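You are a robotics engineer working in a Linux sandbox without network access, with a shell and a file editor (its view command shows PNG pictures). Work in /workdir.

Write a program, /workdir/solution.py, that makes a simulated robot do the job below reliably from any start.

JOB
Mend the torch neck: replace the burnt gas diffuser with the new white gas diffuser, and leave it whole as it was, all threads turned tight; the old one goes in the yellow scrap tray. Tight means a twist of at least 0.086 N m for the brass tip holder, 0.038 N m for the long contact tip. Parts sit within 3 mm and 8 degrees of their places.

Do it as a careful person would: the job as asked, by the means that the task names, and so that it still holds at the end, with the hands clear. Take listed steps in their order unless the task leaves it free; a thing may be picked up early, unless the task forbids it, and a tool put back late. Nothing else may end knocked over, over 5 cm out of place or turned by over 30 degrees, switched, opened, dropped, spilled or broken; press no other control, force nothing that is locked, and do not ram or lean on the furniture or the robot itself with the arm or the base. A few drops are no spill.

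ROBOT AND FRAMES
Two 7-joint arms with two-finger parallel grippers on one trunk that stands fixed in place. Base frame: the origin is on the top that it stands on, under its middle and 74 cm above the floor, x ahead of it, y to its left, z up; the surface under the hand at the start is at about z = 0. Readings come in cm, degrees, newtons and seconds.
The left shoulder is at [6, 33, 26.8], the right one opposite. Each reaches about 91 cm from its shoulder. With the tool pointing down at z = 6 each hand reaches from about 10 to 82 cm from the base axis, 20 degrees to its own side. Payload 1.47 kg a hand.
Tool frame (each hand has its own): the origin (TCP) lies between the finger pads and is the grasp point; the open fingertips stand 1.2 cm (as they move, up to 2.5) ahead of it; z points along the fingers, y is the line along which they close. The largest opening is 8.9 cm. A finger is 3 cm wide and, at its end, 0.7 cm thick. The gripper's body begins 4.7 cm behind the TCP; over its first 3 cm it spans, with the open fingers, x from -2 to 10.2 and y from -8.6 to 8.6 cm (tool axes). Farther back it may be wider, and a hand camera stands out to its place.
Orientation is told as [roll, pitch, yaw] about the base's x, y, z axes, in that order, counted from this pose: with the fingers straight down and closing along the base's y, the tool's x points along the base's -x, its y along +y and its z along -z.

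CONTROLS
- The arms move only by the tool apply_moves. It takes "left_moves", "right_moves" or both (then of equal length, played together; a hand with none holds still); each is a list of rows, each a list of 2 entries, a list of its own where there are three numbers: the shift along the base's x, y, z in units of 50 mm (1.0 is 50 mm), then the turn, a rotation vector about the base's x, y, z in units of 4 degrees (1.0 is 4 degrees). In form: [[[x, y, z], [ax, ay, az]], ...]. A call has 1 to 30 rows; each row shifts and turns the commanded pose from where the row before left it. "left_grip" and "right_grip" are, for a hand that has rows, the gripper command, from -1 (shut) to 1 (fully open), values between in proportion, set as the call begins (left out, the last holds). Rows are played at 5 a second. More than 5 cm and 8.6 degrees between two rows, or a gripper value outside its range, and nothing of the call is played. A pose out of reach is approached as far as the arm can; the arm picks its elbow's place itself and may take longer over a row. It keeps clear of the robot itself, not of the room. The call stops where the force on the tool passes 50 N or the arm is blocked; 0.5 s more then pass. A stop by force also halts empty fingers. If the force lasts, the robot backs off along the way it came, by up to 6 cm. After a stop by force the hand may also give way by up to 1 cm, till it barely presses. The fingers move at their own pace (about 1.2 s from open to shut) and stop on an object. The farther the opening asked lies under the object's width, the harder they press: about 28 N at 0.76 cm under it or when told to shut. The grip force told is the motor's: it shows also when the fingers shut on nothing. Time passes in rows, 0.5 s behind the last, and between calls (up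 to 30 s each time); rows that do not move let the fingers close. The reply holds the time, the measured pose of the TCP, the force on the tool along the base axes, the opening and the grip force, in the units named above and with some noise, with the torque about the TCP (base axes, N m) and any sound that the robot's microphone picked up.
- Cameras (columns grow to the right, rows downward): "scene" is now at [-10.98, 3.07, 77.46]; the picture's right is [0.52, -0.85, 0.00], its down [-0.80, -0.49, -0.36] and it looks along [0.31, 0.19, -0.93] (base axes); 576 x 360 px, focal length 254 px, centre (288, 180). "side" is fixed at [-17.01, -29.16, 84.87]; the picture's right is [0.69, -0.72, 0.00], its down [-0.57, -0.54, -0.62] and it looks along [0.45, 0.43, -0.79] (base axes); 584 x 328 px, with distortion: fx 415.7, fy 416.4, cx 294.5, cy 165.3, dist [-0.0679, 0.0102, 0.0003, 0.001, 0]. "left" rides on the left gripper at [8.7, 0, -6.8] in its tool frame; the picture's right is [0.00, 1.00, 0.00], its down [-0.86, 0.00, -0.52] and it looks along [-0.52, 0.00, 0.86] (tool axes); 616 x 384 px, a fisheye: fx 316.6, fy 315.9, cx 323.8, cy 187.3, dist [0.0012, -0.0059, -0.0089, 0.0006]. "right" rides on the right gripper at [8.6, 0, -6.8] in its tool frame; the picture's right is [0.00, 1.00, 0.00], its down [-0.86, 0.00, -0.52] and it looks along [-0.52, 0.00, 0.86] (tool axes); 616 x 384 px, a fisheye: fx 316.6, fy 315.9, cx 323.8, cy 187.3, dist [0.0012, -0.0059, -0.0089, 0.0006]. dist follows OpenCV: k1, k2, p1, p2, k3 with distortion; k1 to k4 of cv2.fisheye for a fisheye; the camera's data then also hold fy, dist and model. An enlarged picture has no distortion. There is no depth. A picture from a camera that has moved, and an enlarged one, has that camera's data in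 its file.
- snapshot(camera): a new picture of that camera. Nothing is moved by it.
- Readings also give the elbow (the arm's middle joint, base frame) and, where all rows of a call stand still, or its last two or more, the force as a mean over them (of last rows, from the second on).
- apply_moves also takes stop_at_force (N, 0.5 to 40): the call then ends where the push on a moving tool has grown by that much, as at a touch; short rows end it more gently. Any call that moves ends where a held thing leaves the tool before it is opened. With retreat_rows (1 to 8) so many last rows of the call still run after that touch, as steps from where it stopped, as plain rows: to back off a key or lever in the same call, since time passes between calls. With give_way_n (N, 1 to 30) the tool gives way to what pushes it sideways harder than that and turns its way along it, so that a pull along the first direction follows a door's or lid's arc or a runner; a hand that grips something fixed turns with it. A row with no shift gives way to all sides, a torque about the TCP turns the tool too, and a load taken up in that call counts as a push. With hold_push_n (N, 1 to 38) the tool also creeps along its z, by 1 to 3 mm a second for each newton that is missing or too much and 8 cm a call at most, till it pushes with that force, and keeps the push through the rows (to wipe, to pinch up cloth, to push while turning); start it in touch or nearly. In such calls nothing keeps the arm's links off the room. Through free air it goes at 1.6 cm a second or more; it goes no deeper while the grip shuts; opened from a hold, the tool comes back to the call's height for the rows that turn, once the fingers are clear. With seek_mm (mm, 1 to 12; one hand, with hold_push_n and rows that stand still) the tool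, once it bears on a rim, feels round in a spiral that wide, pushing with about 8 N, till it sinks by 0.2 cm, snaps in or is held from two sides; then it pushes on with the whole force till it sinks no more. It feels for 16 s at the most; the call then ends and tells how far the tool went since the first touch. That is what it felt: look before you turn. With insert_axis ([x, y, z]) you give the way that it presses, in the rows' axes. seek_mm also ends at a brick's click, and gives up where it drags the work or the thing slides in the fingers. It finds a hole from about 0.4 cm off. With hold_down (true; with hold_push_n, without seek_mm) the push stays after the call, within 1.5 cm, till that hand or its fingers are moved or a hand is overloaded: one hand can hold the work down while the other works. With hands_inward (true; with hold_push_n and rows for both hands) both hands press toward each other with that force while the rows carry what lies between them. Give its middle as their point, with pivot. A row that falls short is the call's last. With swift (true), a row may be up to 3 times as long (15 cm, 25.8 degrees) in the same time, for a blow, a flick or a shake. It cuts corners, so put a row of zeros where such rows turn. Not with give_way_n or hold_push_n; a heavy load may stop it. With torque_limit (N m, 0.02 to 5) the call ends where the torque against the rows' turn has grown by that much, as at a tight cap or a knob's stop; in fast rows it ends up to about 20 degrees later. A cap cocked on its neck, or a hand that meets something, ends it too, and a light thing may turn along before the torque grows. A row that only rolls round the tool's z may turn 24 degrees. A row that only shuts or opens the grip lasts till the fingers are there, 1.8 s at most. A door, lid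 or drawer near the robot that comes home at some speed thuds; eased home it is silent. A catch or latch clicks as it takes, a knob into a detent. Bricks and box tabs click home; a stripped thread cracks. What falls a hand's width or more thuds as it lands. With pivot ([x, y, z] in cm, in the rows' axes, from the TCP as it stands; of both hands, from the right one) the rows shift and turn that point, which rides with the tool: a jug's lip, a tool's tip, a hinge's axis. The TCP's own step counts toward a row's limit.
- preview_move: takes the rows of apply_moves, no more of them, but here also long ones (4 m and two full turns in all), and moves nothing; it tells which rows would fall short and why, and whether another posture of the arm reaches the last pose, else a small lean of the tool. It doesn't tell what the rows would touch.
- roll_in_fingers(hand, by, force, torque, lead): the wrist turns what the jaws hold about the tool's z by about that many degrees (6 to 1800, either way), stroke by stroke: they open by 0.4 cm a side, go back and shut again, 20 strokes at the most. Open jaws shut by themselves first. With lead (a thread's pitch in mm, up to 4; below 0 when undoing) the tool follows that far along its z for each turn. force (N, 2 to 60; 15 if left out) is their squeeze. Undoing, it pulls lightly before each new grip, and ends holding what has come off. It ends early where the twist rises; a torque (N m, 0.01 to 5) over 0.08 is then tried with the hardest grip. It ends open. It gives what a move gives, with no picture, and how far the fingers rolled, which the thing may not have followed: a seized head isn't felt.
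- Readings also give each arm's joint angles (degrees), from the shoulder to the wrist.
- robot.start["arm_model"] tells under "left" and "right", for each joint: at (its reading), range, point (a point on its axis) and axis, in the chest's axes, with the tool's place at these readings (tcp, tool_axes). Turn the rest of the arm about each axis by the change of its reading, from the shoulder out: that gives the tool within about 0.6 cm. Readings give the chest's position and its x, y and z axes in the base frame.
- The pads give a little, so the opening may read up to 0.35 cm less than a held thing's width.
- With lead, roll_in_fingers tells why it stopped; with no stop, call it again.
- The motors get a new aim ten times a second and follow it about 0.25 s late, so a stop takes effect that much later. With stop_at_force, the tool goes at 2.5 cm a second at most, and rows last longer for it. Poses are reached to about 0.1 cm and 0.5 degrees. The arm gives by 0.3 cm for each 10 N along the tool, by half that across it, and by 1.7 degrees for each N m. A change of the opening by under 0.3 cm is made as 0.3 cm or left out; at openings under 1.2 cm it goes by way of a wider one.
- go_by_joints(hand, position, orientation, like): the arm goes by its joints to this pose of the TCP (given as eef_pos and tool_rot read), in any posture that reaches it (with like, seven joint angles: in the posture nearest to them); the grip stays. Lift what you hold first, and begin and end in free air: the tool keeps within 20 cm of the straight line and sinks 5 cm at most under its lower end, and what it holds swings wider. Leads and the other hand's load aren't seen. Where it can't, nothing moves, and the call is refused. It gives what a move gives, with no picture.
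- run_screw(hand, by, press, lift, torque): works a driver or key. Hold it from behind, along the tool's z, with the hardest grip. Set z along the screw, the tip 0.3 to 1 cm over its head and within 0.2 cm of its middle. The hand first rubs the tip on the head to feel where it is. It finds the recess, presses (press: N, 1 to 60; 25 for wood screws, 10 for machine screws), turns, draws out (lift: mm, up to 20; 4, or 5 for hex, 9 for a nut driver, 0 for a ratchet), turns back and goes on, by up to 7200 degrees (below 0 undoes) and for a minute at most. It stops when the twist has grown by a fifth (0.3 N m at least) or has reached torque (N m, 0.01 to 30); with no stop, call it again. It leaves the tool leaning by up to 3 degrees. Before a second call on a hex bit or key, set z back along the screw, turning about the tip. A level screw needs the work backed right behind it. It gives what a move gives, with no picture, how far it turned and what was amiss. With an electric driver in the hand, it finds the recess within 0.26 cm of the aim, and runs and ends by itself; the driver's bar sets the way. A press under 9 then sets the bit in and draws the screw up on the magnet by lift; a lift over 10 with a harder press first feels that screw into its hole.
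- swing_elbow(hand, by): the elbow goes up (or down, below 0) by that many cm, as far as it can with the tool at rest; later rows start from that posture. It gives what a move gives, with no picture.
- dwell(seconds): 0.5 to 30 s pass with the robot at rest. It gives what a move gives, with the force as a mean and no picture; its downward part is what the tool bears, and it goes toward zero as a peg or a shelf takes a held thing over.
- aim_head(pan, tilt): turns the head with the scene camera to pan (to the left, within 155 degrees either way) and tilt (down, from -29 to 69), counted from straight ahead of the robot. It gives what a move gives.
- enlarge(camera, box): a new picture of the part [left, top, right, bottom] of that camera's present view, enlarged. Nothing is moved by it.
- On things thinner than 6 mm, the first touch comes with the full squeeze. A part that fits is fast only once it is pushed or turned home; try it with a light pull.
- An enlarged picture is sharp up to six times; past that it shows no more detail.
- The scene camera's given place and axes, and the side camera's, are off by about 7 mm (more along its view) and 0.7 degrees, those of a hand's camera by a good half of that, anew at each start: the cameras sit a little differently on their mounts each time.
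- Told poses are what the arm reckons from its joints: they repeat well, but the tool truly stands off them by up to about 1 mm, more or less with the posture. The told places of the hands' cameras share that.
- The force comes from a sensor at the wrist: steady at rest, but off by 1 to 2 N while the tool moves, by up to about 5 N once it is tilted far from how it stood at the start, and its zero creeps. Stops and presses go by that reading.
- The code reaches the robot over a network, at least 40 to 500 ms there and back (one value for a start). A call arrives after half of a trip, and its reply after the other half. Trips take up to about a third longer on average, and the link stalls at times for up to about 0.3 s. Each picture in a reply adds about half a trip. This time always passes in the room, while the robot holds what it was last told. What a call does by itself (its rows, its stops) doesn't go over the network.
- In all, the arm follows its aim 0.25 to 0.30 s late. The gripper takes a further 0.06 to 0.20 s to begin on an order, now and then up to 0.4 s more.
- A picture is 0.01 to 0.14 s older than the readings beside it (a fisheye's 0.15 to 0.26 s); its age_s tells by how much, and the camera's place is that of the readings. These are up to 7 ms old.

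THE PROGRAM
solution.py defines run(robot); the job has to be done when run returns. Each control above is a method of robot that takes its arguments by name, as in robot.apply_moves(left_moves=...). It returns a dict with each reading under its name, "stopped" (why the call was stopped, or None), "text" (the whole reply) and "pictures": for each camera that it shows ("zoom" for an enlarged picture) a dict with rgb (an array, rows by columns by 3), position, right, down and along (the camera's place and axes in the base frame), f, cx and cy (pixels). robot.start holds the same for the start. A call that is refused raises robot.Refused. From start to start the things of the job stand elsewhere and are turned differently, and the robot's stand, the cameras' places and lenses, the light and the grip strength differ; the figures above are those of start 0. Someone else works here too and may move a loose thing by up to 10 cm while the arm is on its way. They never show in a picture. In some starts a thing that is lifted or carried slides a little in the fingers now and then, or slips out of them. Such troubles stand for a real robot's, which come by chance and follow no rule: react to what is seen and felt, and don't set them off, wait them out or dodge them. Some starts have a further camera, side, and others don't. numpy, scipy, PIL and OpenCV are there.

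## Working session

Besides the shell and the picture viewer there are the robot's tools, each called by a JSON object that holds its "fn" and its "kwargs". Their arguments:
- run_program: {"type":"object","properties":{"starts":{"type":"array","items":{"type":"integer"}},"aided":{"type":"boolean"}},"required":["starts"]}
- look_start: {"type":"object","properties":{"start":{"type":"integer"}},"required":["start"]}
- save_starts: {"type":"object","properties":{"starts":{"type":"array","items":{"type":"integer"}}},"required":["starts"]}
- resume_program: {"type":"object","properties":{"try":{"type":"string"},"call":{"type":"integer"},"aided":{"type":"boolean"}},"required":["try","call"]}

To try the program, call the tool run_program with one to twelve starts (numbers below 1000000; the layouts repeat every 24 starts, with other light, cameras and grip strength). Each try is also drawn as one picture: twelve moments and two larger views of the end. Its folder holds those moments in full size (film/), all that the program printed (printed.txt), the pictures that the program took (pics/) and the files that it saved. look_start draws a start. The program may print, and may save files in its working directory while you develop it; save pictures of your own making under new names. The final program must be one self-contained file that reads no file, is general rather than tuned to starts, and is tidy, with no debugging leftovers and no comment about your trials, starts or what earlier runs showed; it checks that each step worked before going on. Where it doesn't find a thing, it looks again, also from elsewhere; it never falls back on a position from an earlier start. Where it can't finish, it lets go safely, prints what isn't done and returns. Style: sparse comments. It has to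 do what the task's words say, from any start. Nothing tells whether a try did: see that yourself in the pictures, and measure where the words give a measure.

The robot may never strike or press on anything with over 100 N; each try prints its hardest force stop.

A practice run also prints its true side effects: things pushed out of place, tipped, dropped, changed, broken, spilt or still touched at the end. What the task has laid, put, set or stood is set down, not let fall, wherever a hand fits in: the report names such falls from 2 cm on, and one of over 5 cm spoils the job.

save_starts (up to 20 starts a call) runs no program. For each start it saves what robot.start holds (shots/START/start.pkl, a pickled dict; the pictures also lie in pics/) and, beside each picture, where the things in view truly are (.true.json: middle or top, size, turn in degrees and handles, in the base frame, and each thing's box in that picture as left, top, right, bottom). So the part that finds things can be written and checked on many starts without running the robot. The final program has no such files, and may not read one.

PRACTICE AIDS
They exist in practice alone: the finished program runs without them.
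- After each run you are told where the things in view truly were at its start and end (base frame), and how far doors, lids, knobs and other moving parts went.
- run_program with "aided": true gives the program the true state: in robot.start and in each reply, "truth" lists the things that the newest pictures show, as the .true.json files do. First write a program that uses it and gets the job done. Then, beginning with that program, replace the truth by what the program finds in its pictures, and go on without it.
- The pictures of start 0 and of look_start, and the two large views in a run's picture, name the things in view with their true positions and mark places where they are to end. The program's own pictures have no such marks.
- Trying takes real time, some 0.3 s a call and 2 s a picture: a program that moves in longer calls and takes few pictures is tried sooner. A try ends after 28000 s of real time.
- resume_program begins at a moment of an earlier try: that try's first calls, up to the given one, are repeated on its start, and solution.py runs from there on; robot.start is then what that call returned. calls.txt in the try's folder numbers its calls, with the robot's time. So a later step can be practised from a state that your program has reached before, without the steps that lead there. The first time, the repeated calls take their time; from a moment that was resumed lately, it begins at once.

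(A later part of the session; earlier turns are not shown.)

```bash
            points = [view.on_level(pixel, 1.0) for pixel in changes(before, view)]
            points = [p for p in points if height_at(self.room.surroundings, p) < WALL]
            points.sort(key=lambda p: apart(p, near))
            note(" candidates", np.round(points, 1).tolist())  # dbg
            guesses = [self.recognise(self.look(part.bounds(part.at(p, UP), 2 + part.length / 2)), part, p)
                       for p in points[:10]]
            for guess in guesses:
                pose = guess and self.inspect(part, guess)
                if pose:
                    return pose
                self.places.pop(part, None)
        return None

    # Moving

    def held_pose(self):
        rot = self.hand.rot
        return Pose(self.hand.pos + rot @ self.in_hand.foot, rot @ self.in_hand.axis)

    def take_in(self, part, pose):
        rot = self.hand.rot
        self.places.pop(part, None)
        self.held, self.in_hand = part, Pose((pose.foot - self.hand.pos) @ rot, pose.axis @ rot)

    def check_hold(self, stopped=""):
        if self.held and ("left the tool" in stopped or self.hand.opening < 0.4):
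            part, self.lost_at, self.held = self.held, self.held_pose().foot, None
            raise Setback(f"the {part.name} slipped out of the fingers")
        return stopped

    def move(self, way, **options):
        return self.check_hold(self.hand.follow(way, **options))

    def shift(self, by, **options):
        return self.check_hold(self.hand.shift(by, **options))

    def body(self, opening=None):
        """Points of the hand and of what it holds, in the tool frame."""
        opening = self.hand.opening if opening is None else opening
        points = hull(opening, opening)
        return np.vstack([points, self.held.bounds(self.in_hand)]) if self.held else points

    @staticmethod
    def lowest(relief, points, pos, angles):
        """The least height of the TCP at which the points clear the relief."""
        offsets = points @ rotation(angles).T
        return (height_at(relief, pos + offsets) - offsets[:, 2]).max()

    def route(self, pos, angles):
        """A way to that pose over everything in the room, or None. Loads are carried low."""
        hand = self.hand
        count = int(max(apart(pos, hand.pos) / 2.5, np.linalg.norm(angles - hand.angles) / 8)) + 2
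        points, turns = np.linspace(hand.pos, pos, count), np.linspace(hand.angles, angles, count)
        out = apart(points, hand.base)
        points[:, :2] += ((points - hand.base) * np.maximum(0, min(out[0], out[-1], 26) / out - 1)[:, None])[:, :2]
        relief, body = cv2.dilate(self.room.relief(self.places), disc(1.25)), self.body()
        floor = np.array([self.lowest(relief, body, p, a) for p, a in zip(points, turns)]) + 1.5
        floor = np.max([floor, np.r_[floor[1:], 0], np.r_[0, floor[:-1]]], 0)
        floor = np.minimum(np.maximum.accumulate(floor), np.maximum.accumulate(floor[::-1])[::-1])
        if floor.max() > 45:
            return None
        points[:, 2] = floor if self.held and apart(pos, hand.pos) > 8 else np.maximum(points[:, 2], floor)
        points[0, 2] = max(points[0, 2], hand.pos[2])
        points[-1, 2] = max(points[-1, 2], pos[2])
        return list(zip(points, turns)) + [(pos, angles)]

    def travel(self, pos, angles, then=()):
        """Go there if that pose, and those to follow, are in reach."""
        if self.hand.is_at(pos, angles, 0.3):
            return True
        way = self.route(pos, angles)
        if way is None or not self.hand.reaches(way + list(then)):
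            note("  no way to", pos, angles, way is None)  # dbg
            return False
        stopped = self.move(way)
        if not stopped and not self.hand.is_at(pos, angles, 0.4):
            stopped = self.move(way[-1:]) if self.hand.is_at(pos, angles, 1.5) else "short"
        if stopped:
            note("!!! travel stopped", stopped, pos, angles, self.hand.pos, self.hand.angles)  # dbg
            self.shift(3 * UP)
        elif self.hand.read("elbow")[2] < 48 and not angles[:2].any():
            self.check_hold(self.hand.raise_elbow())
        return not stopped

    def hover(self, point, height, twists=TWISTS):
        """Bring the camera over a point, at least that high."""
        relief, body = cv2.dilate(self.room.relief(self.places), disc(1.0)), self.body()
        options = []
        for pitch in (0, 25, -20):
            for twist in twists:
                angles = np.array([0, pitch, self.hand.yaw_at(point, twist)])
                pos = point - rotation(angles)[:, 2] * (height - point[2])
                rise = max(0, self.lowest(relief, body, pos, angles) + 1 - pos[2])
                cost = rise + abs(pitch) / 5 + abs(twist + 90) / 100 + abs(twist - self.hand.twist) / 80
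                options.append((cost, pos + rise * UP, angles))
        options.sort(key=lambda option: option[0])
        return any(self.travel(pos, angles) for cost, pos, angles in options if cost < 25)

    # Taking and leaving parts off the neck

    def grasps(self, part, pose, turn_up):
        """Ways to take the part that leave the hand clear of everything else, best first."""
        relief = cv2.dilate(self.room.relief({p: q for p, q in self.places.items() if p is not part}), disc(0.25))
        lying, middle = is_lying(pose), part.middle(pose)
        nominal = self.hand.yaw_at(middle, -90)
        if lying:
            yaws = bearing(pose.axis) + np.arange(0, 360, 90)
            yaws = nominal + 90 - (nominal + 90 - yaws) % 360
        else:
            yaws = nominal + np.arange(60, -255, -15)
        options = []
        for yaw in yaws:
            along = pose.axis @ heading(yaw)
            by_ends = lying and abs(along) < 0.4
            if not lying and abs(pose.axis @ heading(yaw + 90)) > 0.2:
                continue
            for pitch in (0, 25, -30, STAND_UP_PITCH):
                place = part.at(middle, -pose.axis) if part.reversible and lying and along < 0 else pose
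                rights = turn_up and (pitch == -30 and pose.axis[2] < -0.6 or pitch == STAND_UP_PITCH
                                      and lying and not by_ends and place.axis @ heading(yaw) > 0)
                if pitch == STAND_UP_PITCH and not rights:
                    continue
                angles, sine = np.array([0, pitch, yaw]), np.sin(np.radians(pitch))
                if lying:
                    height = part.length / 2 if by_ends else part.turn if rights else part.hold
                    anchor = place.foot + height * place.axis
                    width = part.length if by_ends else part.width(min(height, part.length - 0.1))
                    low, spare = anchor[2] - 1.0, 0.7
                else:
                    anchor = middle + (pose.foot - middle) * np.sign(pose.axis[2]) + part.pinch * pose.axis * np.sign(pose.axis[2])
                    width, low, spare = 2 * part.radius, anchor[2], 0.18 + part.length / 8
                tip = anchor * (1, 1, 0) - 1.45 * sine * heading(yaw) + (low + 1.5 * abs(sine)) * UP
                pos = tip - rotation(angles)[:, 2] * fingertip(width)
                for play in (1.4, 0.7):
                    opening = min(width + play, FULL_OPENING)
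                    points = np.vstack([hull(opening, width), hull(width, width)])
                    rise = max(0, self.lowest(relief, points, pos, angles) + 0.1 - pos[2])
                    if rise <= spare:
                        tight = self.lowest(cv2.dilate(relief, disc(0.5)), points, pos, angles) > pos[2] + spare
                        cost = (rise + 3 * tight + (play < 1) + 6 * by_ends + (-8 if rights else abs(pitch) / 5)
                                + abs(yaw - nominal) / 120)
                        options.append((cost, Grasp(pos + rise * UP, angles, opening, width)))
        return [grasp for _, grasp in sorted(options, key=lambda option: option[0])]

    def pick(self, part, turn_up):
        """Take the part from where it was just seen."""
        pose = self.places[part]
        top = max(pose.foot[2], (pose.foot + part.length * pose.axis)[2]) + part.radius * is_lying(pose)
        for grasp in self.grasps(part, pose, turn_up)[:14]:
            above = grasp.pos + max(3.0, top + 1.5 - (hull(grasp.width, grasp.width) @ rotation(grasp.angles).T + grasp.pos)[:, 2].min()) * UP
            if abs(self.hand.opening - grasp.opening) > 0.3:
                self.hand.grip(grasp.opening)
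            if not self.travel(above, grasp.angles, then=[(grasp.pos, grasp.angles)]):
                continue
            seen = self.confirm(part, pose, 0.5)
            pos = grasp.pos + (part.middle(seen) - part.middle(pose)) * (1, 1, 0)
            self.hand.settle(pos * (1, 1, 0) + above[2] * UP, grasp.angles)
            if self.move([(pos, grasp.angles)], step=0.5, stop_at_force=TOUCH) or not self.hand.settle(pos, grasp.angles):
                note("  descent stopped", self.hand.pos - pos, self.hand.read("contact_force"))  # dbg
                self.shift((above[2] - self.hand.pos[2]) * UP)
                self.confirm(part, seen, 0.15)
                continue
            self.close_on(part, self.confirm(part, seen, 0.25), grasp.width)
            self.shift(2.5 * UP, step=0.6)
            return
        raise Setback(f"found no way to take the {part.name}")

    def confirm(self, part, pose, within):
        """The part's pose from a fresh look; a setback if it is no longer there."""
        view = self.look(part.bounds(pose, 0.6))
        slack = (0.15, 0.15, 0.02, 0, 0, 0 if is_standing(pose) else 3)
        seen, share = self.fit(view, part, [pose], within if within > 0.3 else 0, slack)
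        note("  confirm", part.name, seen.foot - pose.foot, share)  # dbg
        if share < 0.33 or apart(part.middle(seen), part.middle(pose)) > within:
            raise Setback(f"the {part.name} has been moved")
        return seen

    def close_on(self, part, pose, width):
        self.hand.grip(0)
        note("  closed", part.name, self.hand.opening, self.hand.read("contact_force"))  # dbg
        if not 0.4 < self.hand.opening < width + 0.5:
            raise Setback(f"the fingers missed the {part.name}")
        across = self.hand.rot[:, 1]
        self.take_in(part, part.at(part.middle(pose) - across * ((part.middle(pose) - self.hand.pos) @ across), pose.axis))

    def lean_in_hand(self):
        """The held part's tilt from upright while the fingers point down."""
        return np.degrees(np.arctan2(-self.in_hand.axis[0], -self.in_hand.axis[2]))

    def tool_for(self, point, angles):
        """The TCP's place at which the held part's lowest point rests on that point's level."""
        part, rot = self.held, rotation(angles)
        axis = rot @ self.in_hand.axis
        below = max(r * np.hypot(*axis[:2]) - (h - part.length / 2) * axis[2] for r, h in part.wall)
        return point + below * UP - rot @ part.middle(self.in_hand)

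    def attitudes(self):
        """Pitches of the tool that would set the held part down, the most useful first."""
        if abs(self.in_hand.axis[1]) > 0.7:
            return [0.0]
        tilts = (0, 180, 90, -90) if self.held.reversible else (0, 90, -90, 180)
        pitches = [(tilt - self.lean_in_hand() + 180) % 360 - 180 for tilt in tilts]
        return [float(np.clip(p, -33, 63)) for p in pitches if -42 < p < 70]

    def free_spots(self):
        """Reachable places on the mat, those with the most room round them first."""
        room = cv2.distanceTransform((self.room.relief(self.places) == 0).astype(np.uint8), cv2.DIST_L2, 5) * CELL
        out = apart(GRID, self.hand.base)
        merit = np.minimum(room, 13) - 0.04 * apart(GRID, self.neck) - 99 * ((out < 32) | (out > 52) | (GRID[..., 0] < 20))
        for _ in range(6):
            spot = GRID[np.unravel_index(merit.argmax(), merit.shape)]
            merit[apart(GRID, spot) < 6] = -99
            yield spot

    def park(self):
        """Set the held part down on the free mat: upright if it can be, else ready to be stood up."""
        relief = cv2.dilate(self.room.relief(self.places), disc(1.5))
        for pitch in self.attitudes():
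            axis = rotation([0, pitch, 0]) @ self.in_hand.axis
            for spot in self.free_spots():
                for twist in sorted(TWISTS, key=lambda t: abs(t + 60 if pitch > 40 else t + 90))[:7]:
                    yaw = self.hand.yaw_at(spot, twist)
                    if abs(axis[2]) < 0.6 and pitch < 40:
                        ready = self.hand.yaw_at(spot, twist + 30)
                        if self.lowest(relief, hull(3, 3), spot, [0, STAND_UP_PITCH, ready]) > 3.2:
                            continue
                        yaw = self.hand.yaw_at(spot, -180) - (self.hand.yaw_at(spot, -180) - ready + bearing(axis)) % 360
                    if self.set_down(spot, np.array([0, pitch, yaw]), relief):
                        return
        raise Failure(f"no room to set the {self.held.name} down")

    def set_down(self, point, angles, relief):
        part, opening = self.held, min(self.hand.opening + 1.4, FULL_OPENING)
        pos = self.tool_for(point, angles)
        rise = max(0, self.lowest(relief, hull(opening, self.hand.opening), pos, angles) + 0.1 - pos[2])
        if rise > 1.4 or not self.travel(pos + (rise + 2) * UP, angles, then=[(pos + rise * UP, angles)]):
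            return False
        self.sight_held()
        pos = self.tool_for(point, angles)
        for _ in range(2):
            self.move([(pos * (0, 0, 1) + self.hand.pos * (1, 1, 0) - 0.4 * UP, angles)], step=0.25, stop_at_force=3)
            if self.hand.pos[2] < pos[2] + rise + 0.4:
                break
        else:
            self.shift(3 * UP)
            return False
        note("  set down", part.name, self.hand.pos - pos, self.hand.read("contact_force"))  # dbg
        self.ease()
        pose = self.held_pose()
        if abs(pose.axis[2]) > 0.96:
            pose = Pose(part.middle(pose) * (1, 1, 0) + (point[2] + part.length * (pose.axis[2] < 0 and not part.reversible)) * UP,
                        UP if part.reversible else UP * np.sign(pose.axis[2]))
        self.let_go(pose)
        return True

    def ease(self):
        """Take the push off what the held part rests on."""
        self.shift(0.03 * max(0.0, self.hand.read("contact_force")[2] - 2) * UP)

    def let_go(self, pose):
        part, self.held = self.held, None
        self.places[part] = pose
        self.hand.grip(self.hand.opening + 1.4)
        top = max(pose.foot[2], (pose.foot + part.length * pose.axis)[2]) + part.radius * is_lying(pose)
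        self.shift((max(top, STUD_TOP * self.on_neck(pose)) + 5.5 - self.hand.pos[2]) * UP, step=1.5)

    # Work at the neck

    def straddle(self, part, height, width):
        """Lower the open fingers round the neck until their tips are at that height."""
        self.hand.grip(width + 1.4)
        pos, angles = self.neck + (height + fingertip(width)) * UP, self.neck_angles()
        self.hand.settle(self.neck + self.hand.pos[2] * UP, angles)
        if self.move([(pos, angles)], step=0.5, stop_at_force=TOUCH + 1) or not self.hand.settle(pos, angles):
            raise Setback(f"cannot get the fingers round the {part.name}")

    def take_off(self, part):
        pose = self.places[part]
        if part is HOLDER:
            self.unscrew()
        else:
            self.straddle(part, pose.foot[2] + part.pinch, 2 * part.radius)
            self.close_on(part, pose, 2 * part.radius)
        top = HOLDER.seat + HOLDER.length if part is NOZZLE else STUD_TOP
        if self.shift((top + 1.8 - self.held_pose().foot[2]) * UP, step=0.6, stop_at_force=35):
            note("!!! stuck", self.hand.reading["stopped"])  # dbg
            self.let_go(self.held_pose())
            raise Setback(f"the {part.name} does not come off")

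    def roll(self, **arguments):
        stopped = self.hand.call("roll_in_fingers", hand="right", **arguments)
        note("  roll", stopped, self.hand.pos - self.neck, self.hand.angles, self.hand.opening, self.hand.reading["text"].split("\n")[-1])  # dbg
        return stopped

    def unscrew(self):
        for squeeze in (30, 30, 40, 60, 60, 60):
            pose = self.places[HOLDER]
            self.straddle(HOLDER, pose.foot[2] + HOLDER.pinch, 2 * HOLDER.radius)
            rest = self.hand.pos[2] - pose.foot[2]
            if "still held" in self.roll(by=-1800, force=squeeze, lead=-1.25):
                self.hand.grip(0)
                self.take_in(HOLDER, Pose(self.hand.pos + rest * self.hand.rot[:, 2], -self.hand.rot[:, 2]))
                self.check_hold()
                return
            self.stand_off()
            if not self.on_neck(self.find(HOLDER)):
                raise Setback("the tip holder fell off the neck")
        raise Failure("the tip holder does not come loose")

    def stand_off(self):
        """Open the fingers and leave the neck upward."""
        self.hand.grip(max(3.0, self.hand.opening))
        self.shift(max(0.0, 19.5 - self.hand.pos[2]) * UP, step=1.5)

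    def put_on(self, part):
        """Lower the held part over the neck until it bears, and say how high its foot is then."""
        top = HOLDER.seat + HOLDER.length if part is NOZZLE else STUD_TOP
        goal = part.seat + 0.4 * (part is HOLDER)
        push = 28 if part is NOZZLE else 5

        def aim(height):
            angles = self.neck_angles() - (0, self.lean_in_hand(), 0)
            return self.neck + height * UP - rotation(angles) @ self.in_hand.foot, angles

        if not self.travel(*aim(top + 2)):
            raise Failure("cannot reach the neck")
        for _ in range(3):
            self.sight_held()
            if abs(self.lean_in_hand()) > 15:
                self.park()
                raise Setback(f"the {part.name} has turned in the fingers")
            self.sight_neck()
            self.move([aim(top + 0.4)], step=1.0)
            self.hand.settle(*aim(top + 0.4))
            for _ in range(4):
                before = self.held_pose().foot[2]
                light = part is NOZZLE and before > goal + 1.8
                self.shift((goal + (1.5 if light else -0.2 - 0.03 * push) - before) * UP, step=0.3,
                           stop_at_force=6 if light else push)
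                height, force = self.held_pose().foot[2], self.hand.read("contact_force")
                note("  lowered", part.name, round(height - goal, 2), force, self.hand.reading["stopped"])  # dbg
                if height < goal + 0.12:
                    return
                if np.hypot(*force[:2]) > 1:
                    self.shift(force * (0.02, 0.02, 0))
            self.shift((top + 2 - self.held_pose().foot[2]) * UP, step=0.6)
        self.park()
        raise Setback(f"the {part.name} does not go on")

    def fit_part(self, part):
        self.put_on(part)
        self.ease()
        self.let_go(self.held_pose())
        pose = self.find(part)
        if not self.on_neck(pose) or pose.foot[2] > part.seat + 0.15:
            raise Setback(f"the {part.name} is not seated")

    def screw_on(self, part):
        self.put_on(part)
        self.ease()
        self.places[part] = self.held_pose()
        centred = np.hypot(*self.in_hand.foot[:2]) < 0.06 and abs(self.lean_in_hand()) < 1.5
        self.held = None
        for _ in range(5):
            if not centred:
                self.stand_off()
                pose = self.find(part)
                if not self.on_neck(pose):
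                    break
                self.straddle(part, pose.foot[2] + part.pinch, 2 * part.radius)
            centred = False
            if twist_reached(self.roll(by=1800, force=20, lead=1.25)) > 1.4 * HOLDER_TIGHT:
                self.stand_off()
                pose = self.find(part)
                if self.on_neck(pose) and pose.foot[2] < part.seat + 0.1:
                    return
                break
        raise Setback("the tip holder is not screwed home")

    def tighten_tip(self):
        for squeeze in (14, 20, 30):
            self.straddle(HOLDER, HOLDER.seat + 1.9, 1.0)
            twist = twist_reached(self.roll(by=720, force=squeeze, lead=1.0))
            self.stand_off()
            self.over_neck(19.5)
            if twist > 1.4 * TIP_TIGHT:
                return
        raise Failure("the contact tip does not come tight")

    def scrap(self, part):
        tray, relief = self.room.tray, cv2.dilate(self.room.relief(self.places), disc(0.5))
        outward = unit((tray.centre - self.hand.base) * (1, 1, 0))
        near = np.clip(22 - apart(tray.centre, self.hand.base), 0, 2.5)
        pitches = sorted(self.attitudes(), key=abs)[:1]
        for lean in (0, 12, 25):
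            for twist in TWISTS:
                point = tray.centre + near * outward + 0.4 * UP
                if self.set_down(point, np.array([0, pitches[0] + lean, self.hand.yaw_at(point, twist)]), relief):
                    if not self.in_tray(part):
                        raise Setback(f"the {part.name} is not in the tray")
                    return
        raise Failure("cannot reach into the tray")

    def in_tray(self, part):
        middle = part.middle(self.find(part))
        return self.room.tray.inset(middle) > 0.5 and middle[2] < 2.2

    def put_aside(self, part):
        self.park()
        self.find(part)

    # The steps

    def take(self, part, upright):
        for _ in range(5):
            pose = self.find(part)
            if self.on_neck(pose):
                return self.take_off(part)
            self.pick(part, turn_up=upright)
            if not upright or (abs(self.lean_in_hand()) < 8 and abs(self.in_hand.axis[1]) < 0.2):
                return
            self.park()
        raise Setback(f"the {part.name} does not stay upright")

    def handle(self, part, deliver, upright=False):
        for _ in range(8):
            try:
                self.take(part, upright)
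                deliver(part)
                return
            except Setback as setback:
                print(f"Trying again: {setback}.")
                self.hand.grip(min(self.hand.opening + 1.0, 2 * part.radius + 1.4) if self.hand.opening > 0.4 else 2 * part.radius + 1.4)
                self.shift(max(3.0, 19.5 - self.hand.pos[2]) * UP, step=1.5)
        raise Failure(f"too many setbacks with the {part.name}")

    def prepare(self):
        left = Hand(self.robot, "left")
        rest = left.base * (1, 1, 0) + (26, 37, 36)
        left.follow([(left.pos + UP * max(0, 36 - left.pos[2]), left.angles),
                     (rest, np.array([0, 0, left.yaw_at(rest, left.twist)]))])
        left.raise_elbow()
        self.hand.reading = left.reading
        self.survey()
        self.calibrate()

    def steps(self):
        return [("find the neck, the tray and the spares board", self.prepare),
                ("pull off the nozzle", lambda: self.handle(NOZZLE, self.put_aside)),
                ("unscrew the tip holder", lambda: self.handle(HOLDER, self.put_aside)),
                ("lift off the washer", lambda: self.handle(WASHER, self.put_aside)),
                ("put the burnt diffuser in the tray", lambda: self.handle(OLD, self.scrap)),
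                ("fit the new diffuser", lambda: self.handle(NEW, self.fit_part, upright=True)),
                ("fit the washer", lambda: self.handle(WASHER, self.fit_part, upright=True)),
                ("screw the tip holder tight", lambda: self.handle(HOLDER, self.screw_on, upright=True)),
                ("turn the contact tip tight", self.tighten_tip),
                ("push on the nozzle", lambda: self.handle(NOZZLE, self.fit_part, upright=True))]

    def withdraw(self):
        if self.held:
            try:
                self.park()
            except (Failure, Setback):
                self.held = None
        self.hand.shift(max(0.0, 30 - self.hand.pos[2]) * UP)


HOLDER_TIGHT, TIP_TIGHT = 0.086, 0.038


def twist_reached(stopped):
    """The twist in N m at which the fingers' strokes ended, or 0 if the thing turned freely."""
    told = re.search(r"([0-9.]+) N m", stopped)
    return float(told[1]) if told else 0.0


def run(robot):
    robot = spy(robot)  # dbg
    job = Job(robot)
    steps = job.steps()
    for number, (name, step) in enumerate(steps):
        note("==", name, job.hand.reading["time_s"])  # dbg
        try:
            step()
        except (Failure, Setback, robot.Refused) as trouble:
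            print(f"Stopped: {trouble}. Not done: {'; '.join(name for name, _ in steps[number:])}.")
            break
    else:
        print("Done: the new diffuser is in the neck and the burnt one in the tray.")
    job.withdraw()
    final_report(job)  # dbg
E
cat > dev/harness.py <<'E'


import pickle, builtins, random, traceback
np.set_printoptions(precision=3, suppress=True, linewidth=200)
TRUTH = {}
NAMES = {"nozzle": "push-on nozzle", "tip holder": "brass tip holder", "washer": "red insulating washer",
         "burnt diffuser": "burnt gas diffuser", "new diffuser": "white gas diffuser"}
STATE = dict(pics=0, drops=0, t=0)
def fmt(a):
    if isinstance(a, Pose): return f"{a.foot.round(2)}^{a.axis.round(2)}"
    return f"{a:.2f}" if isinstance(a, (float, np.floating)) else str(a)
def note(*a):
    line = " ".join(map(fmt, a))
    with open("log.txt", "a") as f: f.write(f"[{STATE['pics']:3d}] " + line + "\n")
    if line.startswith("!!!"): builtins.print(line[:200])
def print(*a):
    note("PRINT", *a); builtins.print(*a)
class Spy:
    def __init__(s, robot):
        s.r = robot; s.start = robot.start; s.Refused = robot.Refused; s.last = robot.start
        s.rng = random.Random(); s.armed = None; s.seen = set()
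    def __getattr__(s, name):
        def call(**kw):
            if name == "apply_moves" and DROP: 
                r = s.maybe_drop(kw)
                if r: return r
            r = getattr(s.r, name)(**kw)
            if "right_eef_pos" in r: s.last = r
            for t in r.get("truth") or []: TRUTH[t["name"]] = t
            if name in ("snapshot", "enlarge"): STATE["pics"] += 1
            heard = [l for l in r.get("text", "").split("\n") if l.startswith("heard")]
            if heard: note("   ", heard)
            if name == "swing_elbow": note("   elbow", r[kw["hand"] + "_elbow"], r[kw["hand"] + "_joint angles"])
            return r
        return call
    def maybe_drop(s, kw):
        rows, job = kw.get("right_moves"), STATE.get("job")
        if not rows or len(rows) < 6 or job is None or not job.held or "stop_at_force" in kw: return None
        if STATE["drops"] >= MAXDROPS or s.rng.random() > DROP.get(job.held.name, 0): return None
        k = s.rng.randrange(1, len(rows) - 1); STATE["drops"] += 1
        r = s.r.apply_moves(right_moves=rows[:k])
        if r["stopped"]: return r
        s.r.apply_moves(right_moves=rows[k:k + 2], right_grip=float((r["right_grip_width"] + .7) / 4.45 - 1))
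        r = s.r.apply_moves(right_moves=[STILL], right_grip=-1)
        note("INJECTED DROP", job.held.name, r["right_eef_pos"], r["right_grip_width"])
        return r
def spy(robot):
    s = Spy(robot); init = Job.__init__
    def hook(self, r): init(self, r); STATE["job"] = self
    Job.__init__ = hook
    return s
def true_foot(part):
    t = TRUTH.get(NAMES[part.name])
    return t
def check_held(job):
    t = true_foot(job.held)
    if t:
        p = job.held_pose(); c = p.foot + p.axis * (0.8 if job.held is HOLDER else job.held.length / 2)
        note("   held-vs-truth", (c - t["centre"]).round(2), "tilt", t["tilt"], round(float(job.lean_in_hand()), 1))
def check_found(part, pose):
    t = true_foot(part)
    if t:
        c = pose.foot + pose.axis * (0.8 if part is HOLDER else part.length / 2); e = c - t["centre"]
        tilt = np.degrees(np.arccos(np.clip(pose.axis[2], -1, 1)))
        note("!!! FOUND WRONG" if np.linalg.norm(e) > .35 else "   found", part.name, t["centre"], e.round(2), "tilt", t["tilt"], round(tilt))
def final_report(job):
    job.visit((24, job.neck[1] - 8)) if job.neck is not None else None
    job.look()
    if "torch neck stand" in TRUTH:
        S = np.array(TRUTH["torch neck stand"]["centre"]); out = []
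        for n, z in (("push-on nozzle", 10.5), ("brass tip holder", 11.1), ("long contact tip", 12.85), ("red insulating washer", 10), ("white gas diffuser", 8.7)):
            t = TRUTH[n]; e = np.array(t["centre"]) - [S[0], S[1], z]
            if np.abs(e).max() > .11 or 2 < t["tilt"] < 178: out.append((n, e.round(1).tolist(), t["tilt"]))
        d = np.array(TRUTH["burnt gas diffuser"]["centre"]) - TRUTH["yellow scrap tray"]["centre"]
        print("CHECK", out or "ok", d.round(1), "t", job.hand.reading["time_s"], "pics", STATE["pics"], "drops", STATE["drops"])
E
cat > build.py <<'E'
import sys,re
mode=sys.argv[1] if len(sys.argv)>1 else 'dev'
src=''.join(open(f'dev/{n}.py').read() for n in('s1_vision','s2_room','s3_hand','s4_job'))
if mode=='final':
    src=''.join(l for l in src.splitlines(True) if not l.rstrip().endswith('# dbg'))
else:
    src+=open('dev/harness.py').read()+'\nDROP=%s\nMAXDROPS=%s\n'%(sys.argv[2] if len(sys.argv)>2 else '{}',sys.argv[3] if len(sys.argv)>3 else 3)
    if len(sys.argv)>4: src+=open(sys.argv[4]).read()
open('solution.py','w').write(src); compile(src,'solution.py','exec'); print(len(src.splitlines()),'lines')
E
python3 - <<'E'
s=open('/workdir/dev/s1_vision.py').read()
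s=s.replace('''    if not part.reversible:
        return True''','''    if part not in (WASHER, OLD, NEW):
        return True''')
open('/workdir/dev/s1_vision.py','w').write(s)
s=open('/workdir/dev/s3_hand.py').read()
s=s.replace('''        self.call("swing_elbow"''','''        return self.call("swing_elbow"''')
open('/workdir/dev/s3_hand.py','w').write(s)
E
python3 build.py
```

```text
1367 lines
```

{"fn": "run_program", "kwargs": {"starts": [1,23], "aided": true}}

```text
start 1: the program ran to its end; ended at 675 s after 322 calls; force stops 0; side effects: none; picture: runs/017_start1/film.png
truly, at the start (base frame, cm): white gas diffuser middle [28.6, 15.2, 1.9], turned -93.0 degrees; long contact tip middle [24.5, -2.0, 12.9], turned -90.0 degrees; push-on nozzle middle [24.5, -2.0, 10.5], turned -90.0 degrees; scrap tray top [25.9, -17.6, 0.4], turned -110.0 degrees; leaflet middle [48.4, -2.9, 12.8], turned -86.0 degrees; spares board middle [28.6, 15.2, 0.9], turned -93.0 degrees; yellow scrap tray middle [25.9, -17.6, 1.4], turned -110.0 degrees; torch neck stand middle [24.5, -2.0, 5.6], turned -90.0 degrees
truly, at the end (base frame, cm): white gas diffuser middle [24.5, -2.0, 8.7], turned -80.0 degrees; long contact tip middle [24.5, -2.0, 12.9], turned -52.0 degrees; push-on nozzle middle [24.5, -2.0, 10.5], turned -87.0 degrees; burnt gas diffuser middle [25.9, -17.8, 1.4], turned -131.0 degrees; scrap tray top [25.9, -17.6, 0.4], turned -110.0 degrees; torch neck stand middle [24.5, -2.0, 5.6], turned -90.0 degrees; yellow scrap tray middle [25.9, -17.6, 1.4], turned -110.0 degrees; blanket weight middle [32.3, 68.5, 2.3], turned -90.0 degrees; leaflet middle [48.4, -2.9, 12.8], turned -86.0 degrees; blanket weight middle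 [25.1, 69.3, 2.3], turned -90.0 degrees; blanket weight middle [17.8, 68.5, 2.3], turned -90.0 degrees; weight rack middle [21.5, 77.5, 0.9], turned -90.0 degrees; orange spatter blanket middle [24.5, 48.9, 2.3], its own corners [[22.6, 50.0, 0.1], [19.7, 35.6, 2.7], [24.0, 47.9, 6.7], [31.9, 64.5, 0.6]], 24% lying open; blanket weight middle [10.6, 69.3, 2.3], turned -90.0 degrees; spares board middle [28.5, 15.2, 0.9], turned -93.0 degrees; red blanket tray middle [58.0, 65.0, 1.5], turned -90.0 degrees
Done: the new diffuser is in the neck and the burnt one in the tray.
CHECK ok [ 0.  -0.2  0. ] t 675.0 pics 51 drops 0

start 23: the program ran to its end; ended at 453 s after 414 calls; force stops 0; side effects: none; picture: runs/017_start23/film.png
truly, at the start (base frame, cm): white gas diffuser middle [16.9, 22.5, 1.9], turned -84.0 degrees; long contact tip middle [19.5, 8.0, 12.9], turned -90.0 degrees; push-on nozzle middle [19.5, 8.0, 10.5], turned -90.0 degrees; scrap tray top [18.6, -13.6, 0.4], turned -78.0 degrees; contact tip box middle [48.5, 40.0, 1.4], turned -90.0 degrees; leaflet middle [42.9, 7.1, 12.8], turned -106.0 degrees; gas nozzle box middle [56.5, 40.0, 1.8], turned -90.0 degrees; drive roller box middle [64.5, 40.0, 1.6], turned -90.0 degrees; orange spatter blanket middle [19.4, 58.9, 2.3], its own corners [[17.6, 60.0, 0.1], [14.7, 45.6, 2.7], [19.0, 57.9, 6.7], [26.9, 74.5, 0.6]], 24% lying open
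truly, at the end (base frame, cm): white gas diffuser middle [16.9, 22.5, 1.9], turned -84.0 degrees; red insulating washer middle [36.7, -42.2, 0.3], turned 162.0 degrees; brass tip holder middle [51.9, -29.8, 0.8], turned -140.0 degrees; long contact tip middle [51.9, -29.8, 2.6], turned -140.0 degrees; push-on nozzle middle [37.7, -27.9, 4.0], turned -173.0 degrees; burnt gas diffuser middle [18.7, -13.9, 1.4], turned -125.0 degrees; scrap tray top [18.6, -13.6, 0.4], turned -78.0 degrees; leaflet middle [42.9, 7.1, 12.8], turned -106.0 degrees; torch neck stand middle [19.5, 8.0, 5.6], turned -90.0 degrees; yellow scrap tray middle [18.6, -13.6, 1.4], turned -78.0 degrees; blanket weight middle [27.3, 78.5, 2.3], turned -90.0 degrees; blanket weight middle [20.1, 79.3, 2.3], turned -90.0 degrees; orange spatter blanket middle [19.4, 58.9, 2.3], its own corners [[17.6, 60.0, 0.1], [14.7, 45.6, 2.7], [19.0, 57.9, 6.7], [26.9, 74.5, 0.6]], 24% lying open; spares board middle [16.9, 22.5, 0.9], turned -84.0 degrees; blanket weight middle [12.8, 78.5, 2.3], turned -90.0 degrees; red blanket tray middle [53.0, 75.0, 1.5], turned -90.0 degrees
Trying again: found no way to take the new diffuser.
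Trying again: found no way to take the new diffuser.
Trying again: found no way to take the new diffuser.
Trying again: found no way to take the new diffuser.
Trying again: found no way to take the new diffuser.
Trying again: found no way to take the new diffuser.
Trying again: found no way to take the new diffuser.
Trying again: found no way to take the new diffuser.
Stopped: too many setbacks with the new diffuser. Not done: fit the new diffuser; fit the washer; screw the tip holder tight; turn the contact tip tight; push on the nozzle.
CHECK [('push-on nozzle', [18.2, -35.9, -6.5], 0), ('brass tip holder', [32.4, -37.8, -10.3], 0), ('long contact tip', [32.4, -37.8, -10.2], 0), ('red insulating washer', [17.2, -50.2, -9.7], 0), ('white gas diffuser', [-2.6, 14.5, -6.8], 0)] [ 0.1 -0.3  0. ] t 453.0 pics 34 drops 0
```

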